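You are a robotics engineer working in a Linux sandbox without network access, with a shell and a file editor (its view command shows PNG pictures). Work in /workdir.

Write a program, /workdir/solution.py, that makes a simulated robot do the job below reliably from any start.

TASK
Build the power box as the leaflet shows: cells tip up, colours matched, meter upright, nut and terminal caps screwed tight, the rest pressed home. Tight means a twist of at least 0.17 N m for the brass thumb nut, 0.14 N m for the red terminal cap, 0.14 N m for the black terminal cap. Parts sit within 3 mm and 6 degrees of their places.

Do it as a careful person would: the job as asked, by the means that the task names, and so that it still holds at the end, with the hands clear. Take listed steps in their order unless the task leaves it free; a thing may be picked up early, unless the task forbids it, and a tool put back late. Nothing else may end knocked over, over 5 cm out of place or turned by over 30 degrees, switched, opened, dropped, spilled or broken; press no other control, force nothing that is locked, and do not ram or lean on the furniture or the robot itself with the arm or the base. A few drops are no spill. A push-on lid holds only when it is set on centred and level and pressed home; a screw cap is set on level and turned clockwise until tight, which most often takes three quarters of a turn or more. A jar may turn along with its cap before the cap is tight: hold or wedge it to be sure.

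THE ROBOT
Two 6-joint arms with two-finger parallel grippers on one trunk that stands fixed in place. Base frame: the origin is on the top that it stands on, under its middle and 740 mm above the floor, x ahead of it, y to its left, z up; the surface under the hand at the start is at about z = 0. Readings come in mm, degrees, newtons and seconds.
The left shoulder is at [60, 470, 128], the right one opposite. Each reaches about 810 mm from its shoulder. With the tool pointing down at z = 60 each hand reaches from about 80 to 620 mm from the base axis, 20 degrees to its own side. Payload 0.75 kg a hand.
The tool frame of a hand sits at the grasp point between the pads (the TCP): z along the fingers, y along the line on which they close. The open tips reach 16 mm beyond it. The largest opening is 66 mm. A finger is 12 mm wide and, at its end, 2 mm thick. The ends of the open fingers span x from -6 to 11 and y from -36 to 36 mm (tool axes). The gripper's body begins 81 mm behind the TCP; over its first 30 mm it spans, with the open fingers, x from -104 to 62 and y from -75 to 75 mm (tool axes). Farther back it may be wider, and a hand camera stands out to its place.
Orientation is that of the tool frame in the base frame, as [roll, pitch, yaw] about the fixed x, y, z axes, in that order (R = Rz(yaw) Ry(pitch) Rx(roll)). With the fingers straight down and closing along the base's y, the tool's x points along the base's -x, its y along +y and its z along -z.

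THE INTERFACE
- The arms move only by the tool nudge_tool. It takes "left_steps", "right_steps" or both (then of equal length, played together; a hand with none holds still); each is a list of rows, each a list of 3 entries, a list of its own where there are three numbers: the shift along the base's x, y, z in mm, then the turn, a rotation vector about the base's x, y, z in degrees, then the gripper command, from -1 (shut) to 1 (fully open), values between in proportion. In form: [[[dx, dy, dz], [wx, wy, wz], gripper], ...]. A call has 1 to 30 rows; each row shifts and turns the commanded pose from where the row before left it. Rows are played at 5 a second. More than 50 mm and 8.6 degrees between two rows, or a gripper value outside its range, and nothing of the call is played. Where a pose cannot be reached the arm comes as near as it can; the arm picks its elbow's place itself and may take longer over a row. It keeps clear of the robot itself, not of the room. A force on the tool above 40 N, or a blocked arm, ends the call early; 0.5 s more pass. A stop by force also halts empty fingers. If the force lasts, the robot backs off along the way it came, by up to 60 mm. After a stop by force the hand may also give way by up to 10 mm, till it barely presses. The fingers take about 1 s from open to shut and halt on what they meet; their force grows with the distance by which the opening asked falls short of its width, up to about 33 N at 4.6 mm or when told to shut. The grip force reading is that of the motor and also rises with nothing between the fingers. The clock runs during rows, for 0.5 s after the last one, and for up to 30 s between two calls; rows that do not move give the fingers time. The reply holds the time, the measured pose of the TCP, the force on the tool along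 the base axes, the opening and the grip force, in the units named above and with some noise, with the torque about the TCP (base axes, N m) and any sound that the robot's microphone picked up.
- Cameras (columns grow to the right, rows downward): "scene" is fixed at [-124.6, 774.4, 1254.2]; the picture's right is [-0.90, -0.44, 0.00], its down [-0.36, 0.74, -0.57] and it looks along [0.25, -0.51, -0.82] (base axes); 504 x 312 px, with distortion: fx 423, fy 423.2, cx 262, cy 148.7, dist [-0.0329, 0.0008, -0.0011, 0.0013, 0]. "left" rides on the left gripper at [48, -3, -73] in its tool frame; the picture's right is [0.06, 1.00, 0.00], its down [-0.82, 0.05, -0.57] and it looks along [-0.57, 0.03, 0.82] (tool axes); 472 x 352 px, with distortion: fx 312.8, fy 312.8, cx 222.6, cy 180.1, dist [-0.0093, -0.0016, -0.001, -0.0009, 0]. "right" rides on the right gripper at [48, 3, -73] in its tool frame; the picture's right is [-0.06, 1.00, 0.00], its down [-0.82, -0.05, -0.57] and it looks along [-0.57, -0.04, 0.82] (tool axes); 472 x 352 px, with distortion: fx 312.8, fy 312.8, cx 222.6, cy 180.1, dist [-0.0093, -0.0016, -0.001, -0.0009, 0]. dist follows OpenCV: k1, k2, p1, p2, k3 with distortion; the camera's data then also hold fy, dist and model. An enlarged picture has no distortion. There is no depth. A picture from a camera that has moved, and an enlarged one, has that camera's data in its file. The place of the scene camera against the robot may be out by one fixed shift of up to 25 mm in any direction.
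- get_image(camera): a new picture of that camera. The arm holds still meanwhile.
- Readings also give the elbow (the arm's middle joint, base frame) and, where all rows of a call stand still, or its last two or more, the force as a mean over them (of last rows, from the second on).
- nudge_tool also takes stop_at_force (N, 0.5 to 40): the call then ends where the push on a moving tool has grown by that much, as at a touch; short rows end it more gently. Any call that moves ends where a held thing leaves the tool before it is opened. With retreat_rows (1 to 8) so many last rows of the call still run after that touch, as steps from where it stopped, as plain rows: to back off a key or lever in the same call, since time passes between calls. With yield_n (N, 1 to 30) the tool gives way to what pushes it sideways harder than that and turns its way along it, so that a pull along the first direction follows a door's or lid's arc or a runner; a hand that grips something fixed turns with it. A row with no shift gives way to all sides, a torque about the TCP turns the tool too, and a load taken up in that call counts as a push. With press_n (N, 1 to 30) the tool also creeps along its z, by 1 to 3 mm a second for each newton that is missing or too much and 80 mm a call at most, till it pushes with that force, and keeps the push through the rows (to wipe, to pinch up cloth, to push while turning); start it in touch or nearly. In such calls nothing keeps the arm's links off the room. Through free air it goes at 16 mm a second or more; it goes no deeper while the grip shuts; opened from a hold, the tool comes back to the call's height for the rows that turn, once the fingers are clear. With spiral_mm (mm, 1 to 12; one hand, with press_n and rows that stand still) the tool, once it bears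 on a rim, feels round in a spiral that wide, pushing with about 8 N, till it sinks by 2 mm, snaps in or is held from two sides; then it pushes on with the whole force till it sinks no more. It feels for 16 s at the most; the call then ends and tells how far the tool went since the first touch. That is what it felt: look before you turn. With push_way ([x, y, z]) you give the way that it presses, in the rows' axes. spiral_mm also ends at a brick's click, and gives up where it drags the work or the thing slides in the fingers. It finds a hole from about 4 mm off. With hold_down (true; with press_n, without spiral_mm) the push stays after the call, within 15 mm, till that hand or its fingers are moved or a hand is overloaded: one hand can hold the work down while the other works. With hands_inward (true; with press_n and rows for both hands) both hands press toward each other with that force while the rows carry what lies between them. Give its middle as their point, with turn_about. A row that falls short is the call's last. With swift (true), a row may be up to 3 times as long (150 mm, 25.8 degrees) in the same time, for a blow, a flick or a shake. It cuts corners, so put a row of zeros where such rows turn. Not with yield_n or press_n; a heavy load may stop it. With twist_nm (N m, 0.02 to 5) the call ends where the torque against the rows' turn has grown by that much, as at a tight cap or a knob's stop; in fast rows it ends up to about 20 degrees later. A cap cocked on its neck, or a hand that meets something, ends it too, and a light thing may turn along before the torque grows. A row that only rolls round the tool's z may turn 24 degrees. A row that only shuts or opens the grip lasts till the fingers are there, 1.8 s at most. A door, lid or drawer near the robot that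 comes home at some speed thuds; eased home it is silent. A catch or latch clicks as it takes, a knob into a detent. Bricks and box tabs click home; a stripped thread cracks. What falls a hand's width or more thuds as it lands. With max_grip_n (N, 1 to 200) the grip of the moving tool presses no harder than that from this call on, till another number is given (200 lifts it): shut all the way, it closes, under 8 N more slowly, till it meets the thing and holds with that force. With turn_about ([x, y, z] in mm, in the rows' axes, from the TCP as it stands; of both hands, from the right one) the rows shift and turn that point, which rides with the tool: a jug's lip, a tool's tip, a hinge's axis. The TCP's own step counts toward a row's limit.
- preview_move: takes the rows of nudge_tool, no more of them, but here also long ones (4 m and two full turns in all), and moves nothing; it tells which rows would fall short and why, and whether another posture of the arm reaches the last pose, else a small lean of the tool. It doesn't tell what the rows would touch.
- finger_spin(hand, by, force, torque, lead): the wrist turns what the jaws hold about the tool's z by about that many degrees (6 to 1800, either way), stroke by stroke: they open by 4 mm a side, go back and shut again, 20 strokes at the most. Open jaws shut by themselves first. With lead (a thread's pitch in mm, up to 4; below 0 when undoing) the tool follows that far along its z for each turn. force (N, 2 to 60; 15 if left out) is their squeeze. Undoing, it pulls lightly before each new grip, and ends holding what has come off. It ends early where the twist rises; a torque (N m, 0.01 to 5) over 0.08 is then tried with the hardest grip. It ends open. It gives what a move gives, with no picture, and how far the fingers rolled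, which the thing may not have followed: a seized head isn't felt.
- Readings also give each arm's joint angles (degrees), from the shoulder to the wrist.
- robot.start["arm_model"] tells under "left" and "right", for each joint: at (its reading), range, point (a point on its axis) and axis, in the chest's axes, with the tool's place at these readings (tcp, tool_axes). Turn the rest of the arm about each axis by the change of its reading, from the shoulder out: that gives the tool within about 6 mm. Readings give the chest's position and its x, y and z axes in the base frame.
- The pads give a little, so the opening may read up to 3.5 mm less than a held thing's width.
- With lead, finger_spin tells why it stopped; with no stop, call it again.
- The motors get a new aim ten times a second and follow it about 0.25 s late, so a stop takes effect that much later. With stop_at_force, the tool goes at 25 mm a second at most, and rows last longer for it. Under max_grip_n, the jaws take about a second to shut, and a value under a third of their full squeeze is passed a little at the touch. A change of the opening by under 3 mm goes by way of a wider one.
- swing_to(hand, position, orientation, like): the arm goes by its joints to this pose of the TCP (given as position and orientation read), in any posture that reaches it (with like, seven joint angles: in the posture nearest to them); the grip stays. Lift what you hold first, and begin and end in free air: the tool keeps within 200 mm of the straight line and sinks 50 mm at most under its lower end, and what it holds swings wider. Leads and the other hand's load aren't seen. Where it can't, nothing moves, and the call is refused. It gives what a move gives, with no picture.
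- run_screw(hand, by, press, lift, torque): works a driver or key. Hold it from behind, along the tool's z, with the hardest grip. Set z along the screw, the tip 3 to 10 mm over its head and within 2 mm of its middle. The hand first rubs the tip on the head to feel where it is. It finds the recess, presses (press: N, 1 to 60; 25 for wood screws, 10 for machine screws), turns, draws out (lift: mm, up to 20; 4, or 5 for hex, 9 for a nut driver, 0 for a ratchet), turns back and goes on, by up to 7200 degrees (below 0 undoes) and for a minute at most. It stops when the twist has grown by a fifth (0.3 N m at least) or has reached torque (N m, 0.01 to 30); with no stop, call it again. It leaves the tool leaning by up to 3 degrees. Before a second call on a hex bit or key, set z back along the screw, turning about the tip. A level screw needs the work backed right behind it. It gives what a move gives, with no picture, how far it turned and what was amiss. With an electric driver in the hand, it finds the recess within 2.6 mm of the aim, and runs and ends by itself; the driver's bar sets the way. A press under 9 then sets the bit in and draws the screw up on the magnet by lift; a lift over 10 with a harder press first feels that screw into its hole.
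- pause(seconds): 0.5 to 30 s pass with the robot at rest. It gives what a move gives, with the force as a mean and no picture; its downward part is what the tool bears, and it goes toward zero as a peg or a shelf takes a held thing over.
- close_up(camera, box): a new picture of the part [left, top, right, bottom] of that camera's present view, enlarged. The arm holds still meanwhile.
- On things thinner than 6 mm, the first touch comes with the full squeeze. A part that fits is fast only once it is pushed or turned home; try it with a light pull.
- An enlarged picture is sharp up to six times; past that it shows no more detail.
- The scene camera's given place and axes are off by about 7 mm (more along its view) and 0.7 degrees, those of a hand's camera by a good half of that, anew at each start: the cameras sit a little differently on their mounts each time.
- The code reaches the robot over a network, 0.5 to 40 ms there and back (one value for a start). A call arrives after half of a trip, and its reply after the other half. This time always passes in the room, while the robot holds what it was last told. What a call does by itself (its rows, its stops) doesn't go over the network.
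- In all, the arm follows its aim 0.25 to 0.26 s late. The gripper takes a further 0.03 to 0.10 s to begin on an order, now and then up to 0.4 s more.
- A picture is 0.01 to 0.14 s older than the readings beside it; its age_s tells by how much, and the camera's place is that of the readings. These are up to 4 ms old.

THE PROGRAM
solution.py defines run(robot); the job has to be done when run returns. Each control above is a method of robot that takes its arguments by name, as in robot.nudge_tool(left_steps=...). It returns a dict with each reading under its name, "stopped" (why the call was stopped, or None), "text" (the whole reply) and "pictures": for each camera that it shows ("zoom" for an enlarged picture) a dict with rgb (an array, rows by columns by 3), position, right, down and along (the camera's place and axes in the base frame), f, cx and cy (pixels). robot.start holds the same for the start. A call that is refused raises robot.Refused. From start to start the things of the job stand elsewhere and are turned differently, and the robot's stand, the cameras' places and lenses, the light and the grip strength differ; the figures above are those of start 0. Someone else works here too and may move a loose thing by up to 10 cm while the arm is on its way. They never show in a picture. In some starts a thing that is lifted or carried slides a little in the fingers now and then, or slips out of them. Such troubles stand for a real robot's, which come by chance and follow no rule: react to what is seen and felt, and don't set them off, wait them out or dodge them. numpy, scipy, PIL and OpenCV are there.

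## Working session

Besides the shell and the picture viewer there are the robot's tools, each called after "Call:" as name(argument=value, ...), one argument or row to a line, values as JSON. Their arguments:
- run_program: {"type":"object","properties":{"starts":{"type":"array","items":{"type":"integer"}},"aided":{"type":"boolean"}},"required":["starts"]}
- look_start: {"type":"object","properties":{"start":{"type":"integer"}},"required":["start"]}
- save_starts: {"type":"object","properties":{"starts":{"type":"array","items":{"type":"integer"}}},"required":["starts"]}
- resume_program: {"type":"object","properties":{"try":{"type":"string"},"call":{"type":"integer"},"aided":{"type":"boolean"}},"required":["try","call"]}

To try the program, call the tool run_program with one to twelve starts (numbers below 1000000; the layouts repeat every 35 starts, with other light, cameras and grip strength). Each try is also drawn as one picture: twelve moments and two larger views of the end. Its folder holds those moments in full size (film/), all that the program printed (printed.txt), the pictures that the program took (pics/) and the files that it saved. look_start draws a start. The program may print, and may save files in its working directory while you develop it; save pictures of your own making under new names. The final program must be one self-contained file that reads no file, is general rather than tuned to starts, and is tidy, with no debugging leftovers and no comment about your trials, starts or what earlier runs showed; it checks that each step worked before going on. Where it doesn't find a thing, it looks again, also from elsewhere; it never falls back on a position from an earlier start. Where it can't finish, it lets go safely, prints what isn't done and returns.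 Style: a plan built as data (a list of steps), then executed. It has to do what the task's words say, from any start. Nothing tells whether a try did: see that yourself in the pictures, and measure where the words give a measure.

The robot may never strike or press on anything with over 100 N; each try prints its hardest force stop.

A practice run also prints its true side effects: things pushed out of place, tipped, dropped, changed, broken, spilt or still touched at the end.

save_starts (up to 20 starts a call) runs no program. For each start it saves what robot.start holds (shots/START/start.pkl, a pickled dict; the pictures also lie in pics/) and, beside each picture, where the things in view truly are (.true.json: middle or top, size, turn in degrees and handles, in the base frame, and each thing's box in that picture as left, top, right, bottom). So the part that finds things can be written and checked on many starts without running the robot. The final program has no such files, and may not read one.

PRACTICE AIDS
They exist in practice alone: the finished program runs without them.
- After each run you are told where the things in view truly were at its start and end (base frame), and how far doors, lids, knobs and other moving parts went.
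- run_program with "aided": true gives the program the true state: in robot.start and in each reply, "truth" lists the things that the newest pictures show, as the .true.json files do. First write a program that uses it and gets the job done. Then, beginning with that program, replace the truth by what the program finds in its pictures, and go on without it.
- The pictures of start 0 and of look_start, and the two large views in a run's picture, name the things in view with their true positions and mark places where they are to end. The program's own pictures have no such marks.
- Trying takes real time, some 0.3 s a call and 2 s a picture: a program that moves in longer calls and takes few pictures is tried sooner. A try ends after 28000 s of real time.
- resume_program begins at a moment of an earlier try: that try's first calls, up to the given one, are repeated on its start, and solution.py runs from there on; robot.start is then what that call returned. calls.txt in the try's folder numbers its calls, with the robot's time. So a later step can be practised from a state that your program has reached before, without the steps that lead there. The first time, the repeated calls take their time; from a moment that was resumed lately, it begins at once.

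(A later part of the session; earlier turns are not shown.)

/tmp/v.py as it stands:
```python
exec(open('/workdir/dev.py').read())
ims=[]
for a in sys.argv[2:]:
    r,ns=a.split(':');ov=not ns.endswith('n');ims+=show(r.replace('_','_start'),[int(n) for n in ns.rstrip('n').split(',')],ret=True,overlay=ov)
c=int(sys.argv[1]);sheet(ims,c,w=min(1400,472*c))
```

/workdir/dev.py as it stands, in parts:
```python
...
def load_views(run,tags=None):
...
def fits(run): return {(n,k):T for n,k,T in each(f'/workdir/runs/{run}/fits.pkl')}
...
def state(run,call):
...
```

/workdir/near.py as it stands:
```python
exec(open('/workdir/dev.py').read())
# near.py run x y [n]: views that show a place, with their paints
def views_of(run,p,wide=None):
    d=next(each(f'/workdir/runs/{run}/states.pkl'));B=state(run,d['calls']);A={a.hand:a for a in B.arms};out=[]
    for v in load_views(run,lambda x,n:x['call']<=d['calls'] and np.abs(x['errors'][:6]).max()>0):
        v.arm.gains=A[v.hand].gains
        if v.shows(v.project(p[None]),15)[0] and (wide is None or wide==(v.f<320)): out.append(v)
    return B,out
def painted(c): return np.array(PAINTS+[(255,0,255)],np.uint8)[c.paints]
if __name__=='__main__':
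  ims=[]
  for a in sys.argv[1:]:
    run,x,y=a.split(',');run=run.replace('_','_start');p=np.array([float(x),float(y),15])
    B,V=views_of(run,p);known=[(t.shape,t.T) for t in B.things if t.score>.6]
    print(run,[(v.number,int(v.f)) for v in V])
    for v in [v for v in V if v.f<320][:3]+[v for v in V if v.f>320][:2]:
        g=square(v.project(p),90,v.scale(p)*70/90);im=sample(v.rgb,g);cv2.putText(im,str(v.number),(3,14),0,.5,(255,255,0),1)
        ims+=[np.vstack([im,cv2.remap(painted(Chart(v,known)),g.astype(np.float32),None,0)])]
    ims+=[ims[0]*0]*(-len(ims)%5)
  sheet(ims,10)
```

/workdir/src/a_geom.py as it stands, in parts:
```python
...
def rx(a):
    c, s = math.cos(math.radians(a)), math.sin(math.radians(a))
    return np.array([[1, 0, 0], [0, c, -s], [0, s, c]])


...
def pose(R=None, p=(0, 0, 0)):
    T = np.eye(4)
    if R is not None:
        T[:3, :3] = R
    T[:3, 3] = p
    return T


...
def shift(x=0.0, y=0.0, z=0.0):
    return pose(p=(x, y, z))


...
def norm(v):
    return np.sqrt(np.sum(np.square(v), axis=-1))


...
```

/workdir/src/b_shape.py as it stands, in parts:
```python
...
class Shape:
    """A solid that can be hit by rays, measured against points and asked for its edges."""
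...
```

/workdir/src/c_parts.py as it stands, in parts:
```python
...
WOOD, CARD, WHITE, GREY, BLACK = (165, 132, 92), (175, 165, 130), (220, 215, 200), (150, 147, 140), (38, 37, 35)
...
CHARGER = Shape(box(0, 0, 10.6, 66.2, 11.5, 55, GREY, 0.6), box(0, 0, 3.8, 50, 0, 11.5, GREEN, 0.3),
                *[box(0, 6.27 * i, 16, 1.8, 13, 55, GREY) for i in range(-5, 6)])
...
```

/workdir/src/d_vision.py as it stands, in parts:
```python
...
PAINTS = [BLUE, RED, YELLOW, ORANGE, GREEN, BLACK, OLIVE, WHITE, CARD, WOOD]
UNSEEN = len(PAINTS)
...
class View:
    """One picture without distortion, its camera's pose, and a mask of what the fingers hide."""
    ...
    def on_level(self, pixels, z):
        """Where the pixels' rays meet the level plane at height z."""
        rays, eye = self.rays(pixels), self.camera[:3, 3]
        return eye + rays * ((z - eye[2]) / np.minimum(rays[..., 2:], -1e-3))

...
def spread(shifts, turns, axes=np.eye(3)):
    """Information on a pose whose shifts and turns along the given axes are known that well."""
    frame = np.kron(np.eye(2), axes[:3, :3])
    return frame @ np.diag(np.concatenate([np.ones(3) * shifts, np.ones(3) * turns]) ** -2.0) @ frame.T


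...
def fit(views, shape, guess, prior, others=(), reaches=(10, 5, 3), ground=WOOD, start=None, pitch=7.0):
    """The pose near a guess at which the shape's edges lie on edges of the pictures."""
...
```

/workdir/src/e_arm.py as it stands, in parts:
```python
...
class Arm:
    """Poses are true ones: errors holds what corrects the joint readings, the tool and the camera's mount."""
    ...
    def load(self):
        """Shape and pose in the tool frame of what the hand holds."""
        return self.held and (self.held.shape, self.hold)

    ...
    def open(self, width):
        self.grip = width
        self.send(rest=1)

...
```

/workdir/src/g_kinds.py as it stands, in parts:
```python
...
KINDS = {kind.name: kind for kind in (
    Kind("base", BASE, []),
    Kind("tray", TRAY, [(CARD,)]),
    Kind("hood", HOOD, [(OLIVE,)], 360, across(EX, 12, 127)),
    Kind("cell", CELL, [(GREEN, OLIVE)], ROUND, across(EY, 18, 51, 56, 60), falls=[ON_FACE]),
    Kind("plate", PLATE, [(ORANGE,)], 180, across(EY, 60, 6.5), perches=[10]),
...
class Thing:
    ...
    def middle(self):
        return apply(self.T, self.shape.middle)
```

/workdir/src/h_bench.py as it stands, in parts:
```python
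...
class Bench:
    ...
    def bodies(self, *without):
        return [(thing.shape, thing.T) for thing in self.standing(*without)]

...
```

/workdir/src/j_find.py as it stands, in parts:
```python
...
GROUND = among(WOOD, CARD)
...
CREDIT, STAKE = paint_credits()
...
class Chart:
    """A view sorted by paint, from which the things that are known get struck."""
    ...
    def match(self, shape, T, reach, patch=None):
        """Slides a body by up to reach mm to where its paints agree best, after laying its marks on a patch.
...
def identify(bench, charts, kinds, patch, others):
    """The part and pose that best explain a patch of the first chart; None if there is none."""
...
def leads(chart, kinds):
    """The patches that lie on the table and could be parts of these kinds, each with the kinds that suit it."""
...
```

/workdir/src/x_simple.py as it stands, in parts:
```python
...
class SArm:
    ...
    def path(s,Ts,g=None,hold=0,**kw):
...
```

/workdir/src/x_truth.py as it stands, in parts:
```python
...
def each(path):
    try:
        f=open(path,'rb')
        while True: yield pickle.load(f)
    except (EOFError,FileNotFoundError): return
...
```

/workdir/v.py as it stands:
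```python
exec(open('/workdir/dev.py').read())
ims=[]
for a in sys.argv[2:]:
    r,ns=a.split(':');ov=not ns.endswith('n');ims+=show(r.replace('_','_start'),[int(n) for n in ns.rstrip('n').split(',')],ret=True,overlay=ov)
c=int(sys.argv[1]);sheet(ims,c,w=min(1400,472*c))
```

```bash
cd /workdir && Q=1 W=250 X='travel' ./rng 028_92 760 1100 | head -40; echo; Q=1 W=250 X='travel' ./rng 028_99 721 1100 | head -20; grep -m1 survey runs/028_start99/log.txt | cut -c1-900
```

```text
760 ===== 13 charger
767 STUDY charger view 319 0.61 1.0 known 0.6 best charger 0.61 [-2.57 0.56 0.52 -2.14 -0.46 0.34] [181.4 73.7 7.6 | -78.9 89.3 -57.5]
767 route charger 113 [('right', '[213.7 66.7 18.2 | -179.8 35.3 -68.5]', '[139.8 -241.0 51.5 | 180.0 -54.0 -60.0]'), ('right', '[166.5 -237.6 51.5 | -180.0 -54.0 -150.0]', '[367.3 -91.0 72.8 | -179.7 35.9 179.6]')]
767 route charger 112 [('right', '[213.7 66.7 18.2 | -179.8 35.3 -68.5]', '[139.8 -241.0 51.5 | 180.0 -54.0 -60.0]'), ('right', '[166.5 -237.6 51.5 | -180.0 -54.0 -150.0]', '[367.3 -91.0 72.8 | -179.7 35.9 179.6]')]
767 route charger 113 [('right', '[213.7 66.7 18.2 | -179.8 35.3 -68.5]', '[136.0 -244.8 51.5 | 180.0 -54.0 -30.0]'), ('right', '[157.4 -228.5 51.5 | 180.0 -54.0 -120.0]', '[367.3 -91.0 72.8 | -179.7 35.9 179.6]')]
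770 locate charger view 322 0.54 1.0 known 0.63 best charger 0.6 [-0.25 0.5 -1.72 -0.09 0.31 -0.07] [181.1 74.3 6.0 | -104.7 89.3 -83.4]
775 between view 323 0.46 0.98 [-0.11 0.16 0.02 0.27 0.08 0.03]
776 gripped 54.2 of 55
779 gauge view 324 0.88 [0.25 0.04 0.08 0.06 0.17 0.25]
782 sink 7.63 left 0.82 bearing 4.93
782 put [119.8 -260.8 31.0 | 90.1 0.4 119.8] [121.2 -263.8 33.1 | 90.0 0.0 120.0]
784 route charger 58 [('right', '[165.2 -234.7 51.5 | -180.0 -54.0 -150.0]', '[367.3 -91.0 72.8 | -179.7 35.9 179.6]')]
786 locate charger view 325 0.24 0.88 known 0.63 best charger 0.3 [ -6.89 -16.83 -0.04 -0.43 -0.06 0.17] [113.0 -277.7 33.1 | 90.2 0.4 120.2]
786 TROUBLE the charger is not where it was seen 
797 survey 2 ['tray 0.74 344,244', 'knob 0.84 489,3', 'outlet 0.83 191,-55', 'wider nut 0.66 456,507', 'wider nut 0.65 456,572', 'red cap 0.78 390,-198', 'meter 0.71 471,-157', 'hood 0.62 464,-340', 'black cap 0.63 291,73', 'charger 0.60 159,-279 lyi
803 STUDY charger view 334 0.59 1.0 known 0.6 best charger 0.59 [ 0.97 0.2 0.67 1.19 1. -0.59] [136.9 -292.5 7.5 | 63.0 89.3 92.7]
803 route charger 106 [('right', '[151.7 -263.0 18.2 | 179.6 35.4 119.5]', '[165.2 -271.0 51.5 | 180.0 -54.0 -120.0]'), ('right', '[138.5 -267.6 51.5 | 180.0 -54.0 -30.0]', '[367.3 -91.0 72.8 | -179.7 35.9 179.6]')]
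805 locate charger view 337 0.06 1.0 known 0.63 best charger 0.12 [ 21.53 -15. -0.02 -0.02 0.42 -2.1 ] [157.9 -306.6 7.7 | 95.4 89.2 123.0]
805 TROUBLE the charger is not where it was seen 
811 survey 1 ['tray 0.74 344,244', 'knob 0.84 489,3', 'outlet 0.83 191,-55', 'wider nut 0.66 456,507', 'wider nut 0.65 456,572', 'red cap 0.78 390,-198', 'meter 0.71 471,-157', 'hood 0.62 464,-340', 'black cap 0.63 291,73', 'charger 0.61 222,-308 lyi
817 STUDY charger view 342 0.57 1.0 known 0.61 best charger 0.57 [ 0.62 3.49 0.92 0.35 0.45 -0.04] [198.9 -317.6 8.3 | 84.6 88.5 113.0]
817 route charger 109 [('right', '[232.0 -321.0 18.3 | -179.8 37.5 -61.5]', '[139.8 -241.0 51.5 | 180.0 -54.0 -60.0]'), ('right', '[166.5 -237.6 51.5 | -180.0 -54.0 -150.0]', '[367.3 -91.0 72.8 | -179.7 35.9 179.6]')]
819 locate charger view 345 0.58 1.0 known 0.63 best charger 0.64 [-1.53 1.43 0.65 -1.71 -0.55 0.06] [197.4 -316.2 9.1 | -128.1 89.7 -99.6]
823 between view 346 0.49 0.96 [ 0.9 0.05 -0.09 -0. 0.01 -0. ]
824 gripped 54.2 of 55
827 gauge view 347 0.88 [ 0.08 0.04 0.17 -0.13 0.5 0.38]
830 sink 8.9 left 1.36 bearing 5.13
830 put [121.6 -260.2 31.4 | 89.7 0.5 119.8] [121.2 -263.8 33.1 | 90.0 0.0 120.0]
832 route charger 65 [('right', '[164.4 -235.5 41.6 | 180.0 54.0 30.0]', '[377.2 -91.1 69.9 | 179.7 -35.9 -0.4]')]
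834 locate charger view 348 0.21 1.0 known 0.64 best charger 0.27 [-1.17 -0.19 0.16 -1.21 0.52 0.4 ] [120.5 -260.6 33.8 | 91.1 0.8 120.4]
834 TROUBLE the charger is not where it was seen 
949 survey 19 ['tray 0.74 344,244', 'knob 0.84 489,3', 'outlet 0.83 191,-55', 'wider nut 0.66 456,507', 'wider nut 0.65 456,572', 'red cap 0.78 390,-198', 'meter 0.71 471,-157', 'black cap 0.63 291,73', 'hood 0.69 463,-342']

721 ===== 13 charger
728 STUDY charger view 320 0.38 0.97 known 0.53 best charger 0.37 [-2.61 0.09 3.79 -1. 3.29 0.94] [415.5 81.4 3.0 | 8.8 -0.6 6.2]
728 TROUBLE the charger is not where it was seen 
824 survey 15 ['red cap 0.77 391,-131', 'wider nut 0.73 453,456', 'wider nut 0.69 454,520', 'knob 0.79 410,-195', 'meter 0.65 72,-260', 'outlet 0.79 207,-344', 'hood 0.67 444,-380', 'tray 0.71 333,176', 'black cap 0.68 272,-335']
950 survey 20 ['red cap 0.77 391,-131', 'wider nut 0.73 453,456', 'wider nut 0.69 454,520', 'knob 0.79 410,-195', 'meter 0.65 72,-260', 'outlet 0.79 207,-344', 'tray 0.71 333,176', 'black cap 0.68 272,-335', 'hood 0.75 444,-381', 'charger 0.44 418,76
957 STUDY charger view 499 0.38 0.97 known 0.44 best charger 0.38 [-2.81 0.42 3.26 -0.87 3.12 0.94] [415.4 81.6 2.6 | 9.1 -0.8 6.2]
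957 TROUBLE the charger is not where it was seen 
1054 survey 15 ['red cap 0.77 391,-131', 'wider nut 0.73 453,456', 'wider nut 0.69 454,520', 'knob 0.79 410,-195', 'meter 0.65 72,-260', 'outlet 0.79 207,-344', 'black cap 0.68 272,-335', 'hood 0.75 444,-381', 'tray 0.72 333,176']
 208  184.3 survey 20 ['relay 0.68 443,-81', 'cell 0.66 397,-34', 'cell 0.65 467,92', 'cell 0.63 305,305', 'red cap 0.77 391,-131', 'red fuse 0.76 111,52', 'blue fuse 0.84 484,203', 'relay 0.69 510,289', 'cell 0.69 386,230', 'wider nut 0.73 453,456', 'wider nut 0.69 454,520', 'knob 0.79 410,-195', 'meter 0.65 72,-260', 'outlet 0.79 207,-344', 'hood 0.67 444,-380', 'yellow fuse 0.72 224,270 lying', 'cell 0.69 199,52', 'tray 0.68 334,175', 'charger 0.53 418,77', 'plate 0.59 262,-238', 'nut 0.79 293,-404', 'black cap 0.62 274,-336', 'cell 0.58 243,307']
```

```bash
cd /workdir && ./py v.py 4 028_92:325,348,349,350 028_99:320,321,322 028_92:348n 028_99:320,321,322n; grep -m1 survey runs/028_start92/log.txt | cut -c1-900
```

```text
 135  117.1 survey 10 ['tray 0.74 344,244', 'cell 0.66 473,170', 'cell 0.67 452,361', 'knob 0.84 489,3', 'outlet 0.83 191,-55', 'blue fuse 0.82 337,128', 'cell 0.59 273,421', 'red fuse 0.71 217,165', 'relay 0.64 177,223', 'wider nut 0.66 456,507', 'wider nut 0.65 456,572', 'red cap 0.78 390,-198', 'meter 0.71 471,-157', 'hood 0.62 464,-340', 'yellow fuse 0.77 484,77', 'black cap 0.63 291,73', 'relay 0.74 66,117', 'nut 0.59 306,-435', 'charger 0.57 208,82 lying', 'cell 0.61 94,295', 'cell 0.70 534,271', 'plate 0.61 280,-187', 'cell 0.75 575,308']
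```

View /tmp/a.png

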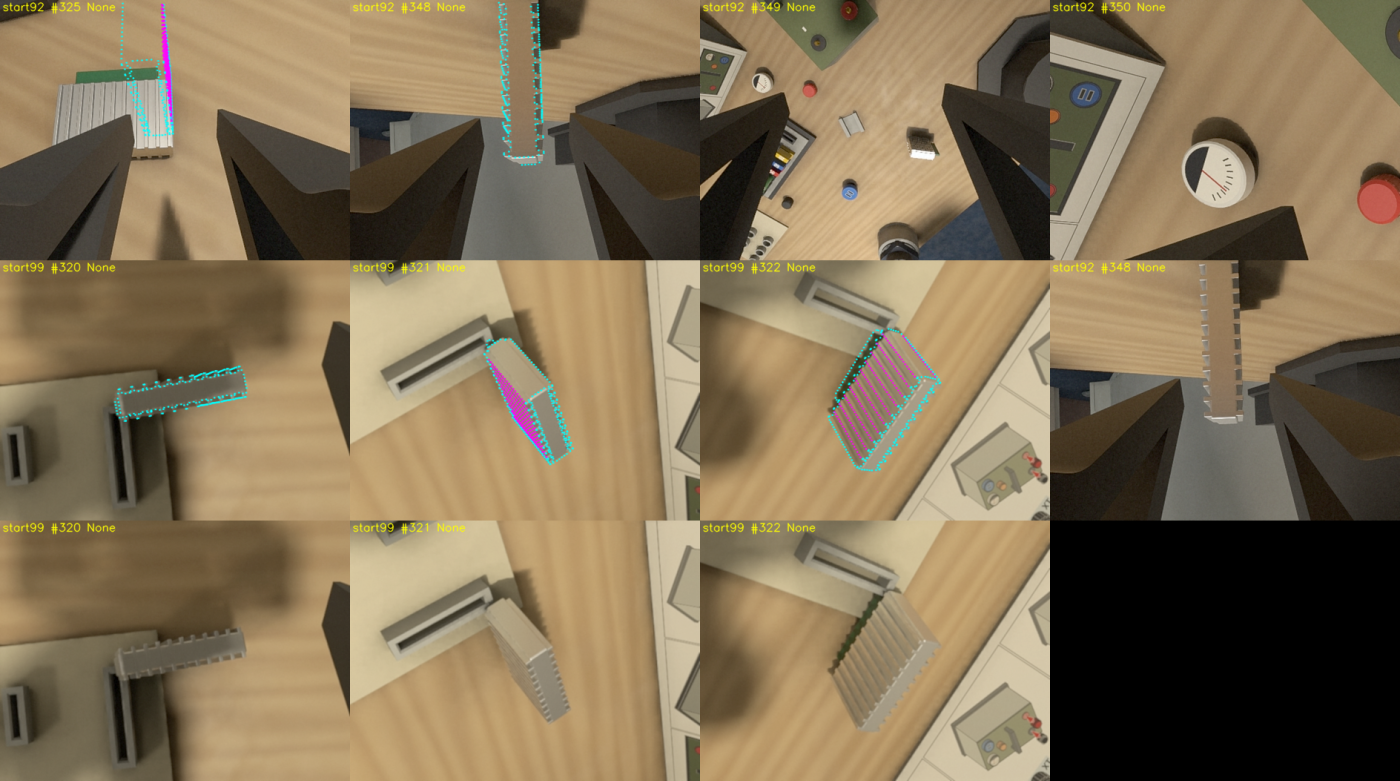

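```bash
cd /workdir && sed -n 30,240p src/d_vision.py
```

```text
        u, _, v = np.linalg.svd(np.column_stack([picture[k] for k in ("right", "down", "along")]))
        self.read = pose(u @ v, picture["position"])
        self.camera = self.read if camera is None else camera
        self.hidden = np.zeros(self.rgb.shape[:2], np.uint8)
        self.smooth = cv2.GaussianBlur(self.rgb.astype(np.float32), (0, 0), 0.8)
        self.tones = {}

    def tone(self, blur):
        if blur not in self.tones:
            self.tones[blur] = tone(cv2.GaussianBlur(self.rgb.astype(np.float32), (0, 0), blur))
        return self.tones[blur]

    def placed(self, camera, masked=True):
        """The same picture with its camera's pose given in another frame."""
        other = copy.copy(self)
        other.camera, other.hidden = camera, self.hidden * masked
        return other

    def project(self, points):
        local = apply(inv(self.camera), points)
        return local[..., :2] / np.maximum(local[..., 2:], 1.0) * self.f + self.centre

    def rays(self, pixels):
        flat = (np.asarray(pixels, float) - self.centre) / self.f
        return np.concatenate([flat, np.ones_like(flat[..., :1])], -1) @ self.camera[:3, :3].T

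    def on_level(self, pixels, z):
        """Where the pixels' rays meet the level plane at height z."""
        rays, eye = self.rays(pixels), self.camera[:3, 3]
        return eye + rays * ((z - eye[2]) / np.minimum(rays[..., 2:], -1e-3))

    def shows(self, pixels, border=3):
        u, v = np.clip(np.round(pixels), 0, self.size - 1).astype(int).T
        return np.all((pixels > border) & (pixels < self.size - 1 - border), axis=-1) & (self.hidden[v, u] == 0)

    def scale(self, point):
        """Pixels for each mm at a point."""
        return self.f / max(apply(inv(self.camera), point)[2], 20.0)


def square(centre, half, stride=1.0):
    steps = np.arange(-half, half + 1) * stride
    return np.dstack(np.meshgrid(steps, steps)) + centre


def sample(image, pixels):
    return cv2.remap(image, pixels.astype(np.float32), None, cv2.INTER_LINEAR, borderMode=cv2.BORDER_REPLICATE)


def render(bodies, eye, rays):
    """Depth, shaded colour and body number along each ray; bodies are (shape, pose) pairs."""
    depth, colour, owner = np.full(len(rays), np.inf), np.full((len(rays), 3), np.nan), np.full(len(rays), -1)
    ways = unit(rays)
    for number, (shape, T) in enumerate(bodies):
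        middle = apply(T, shape.middle) - eye
        some = np.flatnonzero(middle @ middle - (ways @ middle) ** 2 < shape.radius ** 2)
        if len(some):
            t, prism, flat = shape.cast(apply(inv(T), eye), rays[some] @ T[:3, :3])
            first = t < depth[some]
            light = np.where(flat[first], 0.65 + 0.35 * abs(T[2, 2]), 0.9 - 0.25 * abs(T[2, 2]))
            some = some[first]
            depth[some], colour[some], owner[some] = t[first], shape.colours[prism[first]] * light[:, None], number
    return depth, colour, owner


def outline_of(view, shape, T, others=(), ground=WOOD, pitch=7.0):
    """The edges of a body that the view should show, about pitch pixels apart."""
    if shape is Jaws:
        return Outline(view, *Jaws(view.opening).rims(), T)
    eye, bodies = view.camera[:3, 3], [(shape, T), *others]
    spacing = 1.5 ** round(math.log(max(pitch / view.scale(apply(T, shape.middle)), 0.7), 1.5))
    outside, points, ways = shape.edges(apply(inv(T), eye), spacing)
    rays = apply(T, outside) - eye
    across = np.cross(unit(rays), ways @ T[:3, :3].T)
    keep = view.shows(view.project(rays + eye)) & (norm(across) > 0.2)
    keep[keep] = (1 - render(bodies, eye, rays[keep])[0]) * norm(rays[keep]) < 0.3
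    points, ways, rays, across = points[keep], ways[keep], rays[keep], unit(across[keep])
    far = norm(rays)
    aside = across * np.maximum(0.1, 0.6 * far / view.f)[:, None]
    depth, colour, _ = render(bodies, eye, np.concatenate([rays - aside, rays + aside]))
    if ground is not None:
        colour[np.isinf(depth)] = ground
    step = np.diff(tone(colour).reshape(2, len(rays), 3), axis=0)[0]
    solid = (depth.reshape(2, len(rays)) - 1) * far < 1 + 6 * norm(aside)
    keep = solid.any(0) & ~((norm(step) < 0.05) & solid.all(0))
    return Outline(view, points[keep], ways[keep], step[keep], T)


class Outline:
    """Edge points of one body in one view, with the change of tone that is expected across each."""

    def __init__(self, view, points, ways, step, T):
        keep = view.shows(view.project(apply(T, points)))
        self.view, self.points, self.ways, step = view, points[keep], ways[keep], step[keep]
        self.signed, coloured = norm(step) > 0.2, norm(step[:, 1:]) > 0.35
        self.stress = np.where(coloured[:, None], [0.5, 1, 1], 1).astype(np.float32)[:, None]
        self.step = np.where(self.signed[:, None], unit(step * self.stress[:, 0]), 0.0).astype(np.float32)
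        self.weight = np.where(self.signed, np.where(coloured, 1.5, 1.0), np.where(np.isnan(step[:, 0]), 1.0, 0.3))

    def pixels(self, T):
        """Pixel and unit normal of each point."""
        at = self.view.project(apply(T, self.points))
        along = unit(self.view.project(apply(T, self.points + 0.1 * self.ways)) - at)
        return at, np.column_stack([-along[:, 1], along[:, 0]])

    def strength(self, slope, blur):
        """How well slopes of tone (points by places by 3) look like these edges, as a step of tone."""
        slope = slope * self.stress
        size = norm(slope) + 1e-6
        along = np.maximum(np.sum(slope * self.step[:, None], -1), 0)
        return np.where(self.signed[:, None], along * np.minimum(1.5 * along / size, 1), size) * 2.5 * math.hypot(blur, 1.2)

    def seek(self, T, reach):
        """Up to three edges near each point: their offsets along its normal and their worth from 0 to 1."""
        at, normal = self.pixels(T)
        offsets = np.arange(-reach - 2, reach + 3.0)
        grid = at[:, None] + normal[:, None] * offsets[:, None]
        side = normal[:, None, ::-1] * [1.6, -1.6]
        smooth = self.view.smooth
        rgb = (sample(smooth, grid) + sample(smooth, grid + side) + sample(smooth, grid - side)) / 3
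        level = cv2.blur(rgb, (9, 1), borderType=cv2.BORDER_REPLICATE) + 12
        change = (rgb[:, 2:] - rgb[:, :-2]) / 2
        strength = self.strength(change / level[:, 1:-1] @ TONE_AXES.T, 0.8)
        steep = norm(change @ TONE_AXES.T)
        left, mid, right = steep[:, :-2], steep[:, 1:-1], steep[:, 2:]
        worth = np.where((mid >= left) & (mid > right), strength[:, 1:-1] ** 2, 0)
        worth = worth / (worth + 0.22 ** 2)
        place = offsets[2:-2] + 0.5 * (right - left) / np.maximum(2 * mid - left - right, 1e-6)
        best = np.argsort(-worth, axis=1)[:, :3]
        return at, normal, np.take_along_axis(place, best, 1), np.take_along_axis(worth, best, 1)

    def slide(self, T, reach):
        """The shift in the picture, up to reach pixels, under which the edges fit best, and how well."""
        at, normal = self.pixels(T)
        stride = max(1.5, reach / 14)
        blur = 1.2 if stride < 2.5 else 2.5
        steps = np.arange(-reach, reach + 0.1, stride)
        shifts = np.stack(np.meshgrid(steps, steps), -1).reshape(-1, 2)
        grid, image = at[:, None] + shifts, self.view.tone(blur)
        slope = (sample(image, grid + normal[:, None]) - sample(image, grid - normal[:, None])) / 2
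        worth = self.strength(slope, blur) ** 2
        score = self.weight @ (worth / (worth + 0.4 ** 2)) / self.weight.sum()
        best = np.argmax(score * (1 - 0.1 * (norm(shifts) / reach) ** 2))
        return shifts[best], score[best]


Fit = namedtuple("Fit", "T score count information")


def spread(shifts, turns, axes=np.eye(3)):
    """Information on a pose whose shifts and turns along the given axes are known that well."""
    frame = np.kron(np.eye(2), axes[:3, :3])
    return frame @ np.diag(np.concatenate([np.ones(3) * shifts, np.ones(3) * turns]) ** -2.0) @ frame.T


def moved(T, pivot, change):
    """The pose after a shift and a turn (six numbers) about a point of its body."""
    return shift(*change[:3]) @ about(rot(change[3:]), apply(T, pivot)) @ T


def change_between(A, B, pivot):
    return np.concatenate([apply(B, pivot) - apply(A, pivot), gap(A, B)[1]])


def edge_slopes(view, points, normals, pivot):
    """Pixels that each edge point moves along its normal for each mm and degree that its body moves."""
    R = view.camera[:3, :3]
    local = (points - view.camera[:3, 3]) @ R
    depth = local[:, 2:]
    push = np.column_stack([normals, -np.sum(normals * local[:, :2], 1) / depth[:, 0]]) * (view.f / depth) @ R.T
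    return np.column_stack([push, np.radians(np.cross(points - pivot, push))])


def fit(views, shape, guess, prior, others=(), reaches=(10, 5, 3), ground=WOOD, start=None, pitch=7.0):
    """The pose near a guess at which the shape's edges lie on edges of the pictures."""
    T, score, count, seen = (guess if start is None else start), 0.0, 0, np.zeros((6, 6))
    for reach in reaches:
        outlines = [o for o in (outline_of(v, shape, T, others, ground, pitch) for v in views) if len(o.points) > 5]
        if not outlines:
            return Fit(T, 0.0, 0, np.zeros((6, 6)))
        sought = [o.seek(T, reach) for o in outlines]
        weights = np.concatenate([o.weight for o in outlines])
        worth = np.concatenate([s[3] for s in sought])
        count = len(weights)
        for width in np.maximum(reach * np.array([0.6, 0.45, 0.3, 0.2]), 0.8):
            misses = np.concatenate([place - np.sum((o.view.project(apply(T, o.points)) - at) * normal, 1)[:, None]
                                     for o, (at, normal, place, _) in zip(outlines, sought)])
            J = np.concatenate([edge_slopes(o.view, apply(T, o.points), s[1], apply(T, shape.middle))
                                for o, s in zip(outlines, sought)])
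            share = worth * np.exp(-0.5 * np.minimum((misses / width) ** 2, 60))
            share *= (weights / (share.sum(1) + 0.25))[:, None] / (width ** 2 * max(1.0, count / 150))
            seen = J.T @ (J * share.sum(1)[:, None])
            pull = J.T @ np.sum(share * misses, 1) + prior @ change_between(T, guess, shape.middle)
            T = moved(T, shape.middle, np.linalg.solve(seen + prior, pull))
        score = weights @ np.max(worth * np.exp(-0.5 * np.minimum((misses / 1.3) ** 2, 60)), 1) / weights.sum()
    return Fit(T, score, count, seen)


def slid(view, shape, T, reach, others=(), ground=WOOD):
    """The pose moved across the view, by up to reach mm, to where its edges fit best, and how well."""
    middle = apply(T, shape.middle)
    scale = view.scale(middle)
    outline = outline_of(view, shape, T, others, ground, max(8.0, shape.radius * scale / 10))
    if len(outline.points) < 8:
        return T, 0.0
    pixels, score = outline.slide(T, max(3.0, reach * scale))
    return shift(*(view.camera[:3, :2] @ pixels / scale)) @ T, score


def grain(view, blur):
    """The direction of the edge at each pixel, as a doubled angle. It depends little on the light."""
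```

```bash
cd /workdir && W=200 ./rng 028_92 779 786; cat stu.py; cat det2.py
```

```text
779 gauge view 324 0.88 [0.25 0.04 0.08 0.06 0.17 0.25]
780 > r{3} [ 138.91 -238.91 58.76] F [-0.3 2.9 4.9] M [-0.36, -0.08, -0.17] w 54.2 26.0 
782 sink 7.63 left 0.82 bearing 4.93
782 put [119.8 -260.8 31.0 | 90.1 0.4 119.8] [121.2 -263.8 33.1 | 90.0 0.0 120.0]
783 > r{1} [ 136.72 -237.64 48.94] F [ 0.1 -3.8 3.9] M [-0.12, -0.1, 0.05] w 65.9 0.0 
784 > r{4} [ 120.28 -209.2 71.67] F [ 1.8 -10.3 1.8] M [0.33, -0.01, 0.13] w 65.9 0.1 
784 route charger 58 [('right', '[165.2 -234.7 51.5 | -180.0 -54.0 -150.0]', '[367.3 -91.0 72.8 | -179.7 35.9 179.6]')]
784 travel right [ 50.91 26.75 99.65 15.05 107.67 15.99] level 0 0 slack 0.22
785 > r{13} [ 193.71 -217.83 75.86] F [-7.3 -8.6 1.8] M [0.17, -0.33, 0.0] w 28.1 0.1 
786 locate charger view 325 0.24 0.88 known 0.63 best charger 0.3 [ -6.89 -16.83 -0.04 -0.43 -0.06 0.17] [113.0 -277.7 33.1 | 90.2 0.4 120.2]
786 TROUBLE the charger is not where it was seen 
exec(open('/workdir/dev.py').read())
# stu.py RUN starts... : replays first studies (and locates with L=1)
ims=[];want=os.environ.get('K','')
def gains(run):
    return {a['hand']:a['gains'] for a in next(each(f'runs/{run}/states.pkl'))['arms']}
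for s in sys.argv[2:]:
    run=f'{sys.argv[1]}_start{s}';log=open(f'runs/{run}/log.txt').read();F=fits(run);G=gains(run);jobs=[]
    for block in log.split('=====')[1:]:
        m=re.search(r'(\d+) +[\d.]+ +(STUDY|locate) ([a-z ]+) view (\d+) ([\d.]+) .*best ([a-z ]+) ([\d.]+)',block)
        if m and m[2]=='STUDY' and want in m[3] and 'survey' not in block[:m.start()]: jobs.append((int(m[1]),m[3],int(m[4]),m[6],float(m[7])))
    for call,name,n,bname,old in jobs:
        B=state(run,call-4);V=load_views(run,lambda d,k:n<=k<n+3 and (k,bname) in F)
        for v in V: v.arm.gains=G[v.hand]
        S=Scout.__new__(Scout);S.bench=B;S.stock=Counter([st.part for st in PLAN]+['base','tray']);S.refuted=[]
        To=F[n,bname];mid=apply(To,KINDS[bname].shape.middle);t=min(B.named(name),key=lambda t:norm(t.middle-mid))
        S.circle=lambda th,others,c:[Chart(v,others) for v in V];t0=time.time()
        try: S.study(t);r='ok'
        except Lost: r='LOST'
        b=DBG['best'];d=norm(b.middle-mid);a=angle(b.T[:3,2],To[:3,2])
        print(s,n,name,r,'old',bname,old,'new',b.kind.name,'%.2f d %.1f a %.0f'%(b.score,d,a),'%.0fs'%(time.time()-t0),flush=True)
        if d>2.5 or a>6 or b.score<.55: ims+=[cv2.resize(draw(v,b.shape,b.T,text=f'{s}:{v.number}'),(280,210),interpolation=cv2.INTER_AREA) for v in (V*3)[:3]]
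sheet(ims[:36],6)
# offline survey on a run's pictures
from near import *
def detect(run):
    s=int(run.split('start')[1]);d=next(each(f'/workdir/runs/{run}/states.pkl'));B=state(run,d['calls']);A={a.hand:a for a in B.arms};V=[];cal=[]
    for v in load_views(run,lambda x,n:x['call']<=d['calls']):
        v.arm.gains=A[v.hand].gains
        if not np.abs(v.errors[:6]).max():
            if v.f<320: v.arm.errors=A[v.hand].errors;cal.append(v.arm.adopt(v))
        elif v.f<320: V.append((v,[]))
        else: V[-1][1].append(v)
    base=B.named('base')[0].T;T=[t for t in map(thing_from_truth,truth(s)) if t];dd=base[:3,3]-T[0].T[:3,3]
    for t in T: t.T=shift(*dd)@t.T
    t0=time.time();bench=Bench([]);bench.things=[Thing(KINDS['base'],base)];S=Scout(bench,Counter(p.part for p in PLAN)+Counter(['base','tray']));n=[0];S.views=cal;S.calibrate=lambda:cal+[v for v,_ in V[:12]]
    for v,Z in V[:12]:
        def look(p,span):
            n[0]+=1;z=min(Z,key=lambda z:norm(z.project(p)-z.size/2),default=None)
            return z if z and norm(z.project(p)-z.size/2)<110 else v
        v.arm.look=look;S.scan(v)
    S.tour=lambda *a:[];S.take_stock()
    out=[];left=list(T)
    for f in bench.things:
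        t=min(T,key=lambda t:norm(t.middle-f.middle));d=norm(t.middle-f.middle)
        if d<14 and t.kind is f.kind:
            if t in left: left.remove(t)
            a=angle(t.T[:3,2],f.T[:3,2]) if f.kind.period==15 else min(norm(rotvec(inv(t.T)@f.T@pose(rz(k)))) for k in range(0,360,f.kind.period))
            if d>6 or a>10 or f.score<.5: out.append('%s %.2f !!d%.0f a%.0f%s'%(f.kind.name,f.score,d,a,' PLAIN'*int(f.plain)))
        elif d<14 or f.score<.55 or f not in S.ranked(f.kind.name): out.append('%s %.2f @%d,%d%s%s'%(f.kind.name.upper(),f.score,*f.middle[:2],' lying' if f.T[2,2]<.9 else '',' !!is '+t.kind.name if d<14 else ''))
    print(s,'%.0fs'%(time.time()-t0),n,sum(len(z) for _,z in V[:12]),'; '.join(out)+''.join(' !!MISSED %s %d,%d'%(t.kind.name,*t.middle[:2]) for t in left),'short',dict(S.stock-Counter(t.kind.name for t in bench.things)),'study',sum(not t.plain for t in bench.things),flush=True)
    im=np.zeros((186,340,3),np.uint8)
    for p in sorted(bench.cloud().tolist(),key=lambda p:p[2]): cv2.circle(im,(int((800-p[1])/5),int((800-p[0])/5)),1,(0,90,160),-1)
    for p in bench.clutter: cv2.circle(im,(int((800-p[1])/5),int((800-p[0])/5)),1,(255,255-min(255,p[2]*2),0),-1)
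    cv2.putText(im,str(s),(3,180),0,.5,(255,255,255),1);np.save(f'/tmp/map{s}.npy',im)
if __name__=='__main__':
    for s in sys.argv[1:]: detect(s.replace('_','_start'))
```

```bash
cd /workdir && cat > ch.py <<'E'
exec(open('/workdir/dev.py').read())
if not os.path.exists('/tmp/ch.pkl'):
  D=[]
  for p in sorted(glob.glob('runs/02[678]_start*')):
    run=p[5:];log=open(p+'/log.txt').read();F=fits(run)
    G={a['hand']:a['gains'] for a in next(each(p+'/states.pkl'))['arms']}
    if '13 charger' not in log: continue
    block=log.split('13 charger')[1].split('=====')[0];N={}
    for m in re.finditer(r'(STUDY charger|locate charger|between) view (\d+)',block):
        for k in range(3 if m[1][0]=='S' else 1): N[int(m[2])+k]=m[1][0]
    N={n:k for n,k in list(N.items())[:9] if (n,'charger') in F}
    for v in load_views(run,lambda d,n:n in N):
        D.append((run,v.number,N[v.number],dict(rgb=v.rgb,f=v.f,centre=v.centre,size=v.size,camera=v.camera,hidden=v.hidden),G[v.hand],F[v.number,'charger']))
  pickle.dump(D,open('/tmp/ch.pkl','wb'))
def views():
  for run,n,k,d,g,T in pickle.load(open('/tmp/ch.pkl','rb')):
    v=View.__new__(View);vars(v).update(d);v.smooth=cv2.GaussianBlur(v.rgb.astype(np.float32),(0,0),.8);v.tones={};v.arm=Arm.__new__(Arm);v.arm.gains=g;v.number=n
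    yield run,k,v,T
if __name__=='__main__':
  M=Shape(*[p._replace(colour=None) if p.colour==GREY else p for p in CHARGER.prisms])
  R=[]
  for run,k,v,T in views():
    c=Chart(v);r=[]
    for sh in (CHARGER,M):
        r+=[c.match(sh,T,0).score,fit([v],sh,T,spread(.5,.3),reaches=(5,3),pitch=5).score,fit([v],sh,T@shift(0,9,20)@pose(rx(25)),spread(5,8),reaches=(10,5,3),pitch=5).score]
    R.append((k,run,v.number,*r))
  for k in 'Slb':
    a=np.array([r[3:] for r in R if r[0]==k]);print(k,len(a));print(np.percentile(a,[0,5,25,50,90],axis=0))
  for r in R:
    if .4*r[3]+.6*r[4]<.42: print(r[:3],np.array(r[3:]))
E
./py ch.py
```

```text
S 105
[[0.37 0.15 0.03 0.   0.16 0.07]
 [0.46 0.24 0.04 0.03 0.3  0.09]
 [0.74 0.35 0.05 0.37 0.43 0.11]
 [0.84 0.39 0.06 0.52 0.49 0.15]
 [0.97 0.47 0.12 0.63 0.62 0.26]]
l 71
[[0.19 0.06 0.03 0.   0.1  0.11]
 [0.48 0.23 0.04 0.   0.41 0.12]
 [0.63 0.36 0.06 0.   0.48 0.23]
 [0.68 0.46 0.1  0.22 0.52 0.27]
 [0.81 0.55 0.23 0.57 0.79 0.4 ]]
b 65
[[0.36 0.21 0.04 0.   0.3  0.12]
 [0.4  0.28 0.04 0.   0.42 0.13]
 [0.54 0.32 0.06 0.04 0.46 0.17]
 [0.74 0.43 0.09 0.2  0.51 0.23]
 [0.83 0.54 0.17 0.47 0.79 0.4 ]]
('S', '026_start2', 902) [0.75 0.19 0.04 0.26 0.28 0.1 ]
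('l', '026_start2', 903) [0.58 0.23 0.12 0.22 0.49 0.36]
('b', '026_start2', 904) [0.53 0.22 0.11 0.2  0.42 0.37]
('l', '026_start2', 906) [0.44 0.16 0.51 0.   0.2  0.55]
('S', '026_start4', 1260) [0.45 0.15 0.04 0.16 0.16 0.09]
('l', '026_start5', 368) [0.32 0.32 0.17 0.   0.51 0.25]
('b', '026_start8', 296) [0.53 0.3  0.08 0.33 0.52 0.31]
('S', '027_start13', 289) [0.65 0.24 0.05 0.09 0.49 0.18]
('l', '027_start14', 270) [0.53 0.32 0.15 0.   0.62 0.47]
('S', '027_start14', 273) [0.45 0.27 0.13 0.   0.54 0.37]
('l', '027_start19', 287) [0.19 0.06 0.04 0.   0.1  0.11]
('S', '027_start20', 276) [0.62 0.18 0.13 0.08 0.41 0.23]
('b', '027_start20', 278) [0.71 0.21 0.1  0.   0.43 0.22]
('S', '027_start21', 261) [0.41 0.36 0.08 0.5  0.69 0.25]
('S', '027_start21', 262) [0.37 0.4  0.08 0.23 0.62 0.22]
('l', '028_start92', 325) [0.34 0.17 0.37 0.   0.2  0.4 ]
('b', '028_start96', 320) [0.42 0.32 0.18 0.19 0.56 0.36]
('b', '028_start97', 267) [0.38 0.43 0.2  0.24 0.56 0.36]
('b', '028_start98', 341) [0.52 0.3  0.1  0.14 0.52 0.3 ]
('S', '028_start99', 320) [0.51 0.29 0.21 0.   0.39 0.29]
('S', '028_start99', 321) [0.59 0.25 0.17 0.02 0.24 0.21]
('S', '028_start99', 322) [0.4  0.27 0.03 0.27 0.3  0.1 ]
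('S', '028_start99', 499) [0.49 0.3  0.21 0.   0.39 0.3 ]
('S', '028_start99', 500) [0.59 0.26 0.2  0.02 0.24 0.22]
('S', '028_start99', 501) [0.37 0.27 0.03 0.2  0.31 0.1 ]
```

```bash
cd /workdir && cat > ch2.py <<'E'
exec(open('/workdir/dev.py').read())
run,call,lo,hi,x,y=sys.argv[1].replace('_','_start'),*map(int,sys.argv[2:7])
B=state(run,call);G={a.hand:a.gains for a in B.arms};B.things=[t for t in B.things if t.kind.name!='charger'];known=B.bodies()
M=Shape(*[p._replace(colour=None) if p.colour==GREY else p for p in CHARGER.prisms]);K=KINDS['charger'];C0=CREDIT.copy()
def variant(i):
    CREDIT[:]=C0;K.shape=M if i>=2 else CHARGER
    if i==1: CREDIT[PAINTS.index(WHITE),PAINTS.index(WOOD)]=.5
    if i==2: CREDIT[UNSEEN]+=.3*GROUND
    if i==3: CREDIT[UNSEEN]+=.2*GROUND
R=[]
for v in load_views(run,lambda d,n:lo<=n<hi and d['f']>400):
    v.arm.gains=G[v.hand];c=Chart(v,known)
    for patch,_ in leads(c,[K]):
        p=v.on_level(patch.pixel,30);true=norm(p[:2]-[x,y])<45
        if not true and sum(norm(p-r[1])<25 for r in R)>=2: continue
        s=[]
        for i in range(4):
            variant(i);t=identify(B,[c],[K],patch,known);s.append((t.score,norm(t.middle[:2]-[x,y]),t.middle[2]) if t else (0,0,0))
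        R.append((true,p,s));print(v.number,'TRUE' if true else '    ',p[:2].round(),' '.join('%.2f'%a+('/%d/%d'%(b,z) if true else '') for a,b,z in s),flush=True)
E
(timeout 560 ./py ch2.py 028_92 760 349 440 140 -249 > /tmp/o1 2>&1 &) ; timeout 560 ./py ch2.py 028_99 721 323 410 417 77 > /tmp/o2 2>&1; sleep 5; for f in /tmp/o1 /tmp/o2; do grep TRUE $f; grep -v TRUE $f | sed 's/.*\[/[/' | awk '{print $(NF-1),$0}' | sort -r | head -6; echo; done
```

```text
352 TRUE [ 149. -247.] 0.19/9/27 0.43/6/32 0.00/0/0 0.00/0/0
353 TRUE [ 149. -247.] 0.18/20/27 0.33/6/32 0.00/0/0 0.00/0/0
359 TRUE [ 163. -255.] 0.21/18/27 0.28/18/27 0.00/0/0 0.00/0/0
359 TRUE [ 138. -243.] 0.35/6/32 0.40/6/32 0.00/0/0 0.00/0/0
363 TRUE [ 146. -249.] 0.42/5/32 0.45/5/32 0.00/0/0 0.00/0/0
372 TRUE [ 148. -247.] 0.40/5/32 0.42/5/32 0.00/0/0 0.00/0/0
377 TRUE [ 131. -240.] 0.30/6/27 0.32/12/27 0.00/0/0 0.00/0/0
377 TRUE [ 165. -254.] 0.19/20/27 0.25/14/27 0.00/0/0 0.00/0/0
382 TRUE [ 148. -248.] 0.53/4/32 0.52/4/32 0.00/0/0 0.00/0/0
386 TRUE [ 146. -249.] 0.47/4/32 0.49/4/32 0.00/0/0 0.00/0/0
391 TRUE [ 147. -249.] 0.35/4/33 0.38/10/32 0.00/0/0 0.00/0/0
394 TRUE [ 148. -246.] 0.39/6/32 0.45/6/32 0.00/0/0 0.00/0/0
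438 TRUE [ 123. -261.] 0.56/4/31 0.57/4/31 0.00/0/0 0.00/0/0
438 TRUE [ 149. -247.] 0.56/4/31 0.57/4/31 0.00/0/0 0.00/0/0
0.00 [449. 418.] 0.34 0.34 0.00 0.00
0.00 [445. 433.] 0.32 0.33 0.00 0.00
0.00 [398. 259.] 0.21 0.21 0.00 0.00
0.00 [398. 170.] 0.27 0.26 0.00 0.00
0.00 [397. 260.] 0.21 0.21 0.00 0.00
0.00 [395. 194.] 0.19 0.20 0.00 0.00

324 TRUE [428.  64.] 0.28/2/27 0.34/8/28 0.00/0/0 0.00/0/0
327 TRUE [438.  60.] 0.25/5/26 0.32/5/26 0.00/0/0 0.00/0/0
330 TRUE [428.  71.] 0.33/3/24 0.34/9/27 0.00/0/0 0.00/0/0
333 TRUE [428.  65.] 0.30/1/28 0.33/9/27 0.00/0/0 0.00/0/0
340 TRUE [423.  78.] 0.43/5/26 0.48/1/27 0.00/0/0 0.00/0/0
345 TRUE [423.  65.] 0.38/3/26 0.42/4/24 0.00/0/0 0.00/0/0
349 TRUE [422.  65.] 0.38/7/27 0.42/9/26 0.00/0/0 0.00/0/0
364 TRUE [422.  88.] 0.49/10/33 0.52/9/33 0.00/0/0 0.00/0/0
369 TRUE [422.  93.] 0.40/14/32 0.53/3/31 0.00/0/0 0.00/0/0
388 TRUE [380.  91.] 0.26/60/32 0.26/60/32 0.00/0/0 0.00/0/0
0.00 [443. 370.] 0.38 0.39 0.00 0.00
0.00 [442. 367.] 0.33 0.34 0.00 0.00
0.00 [372. 232.] 0.23 0.23 0.00 0.00
0.00 [357. 525.] 0.00 0.14 0.00 0.00
0.00 [356. 430.] 0.18 0.23 0.00 0.00
0.00 [356. 429.] 0.19 0.22 0.00 0.00
```

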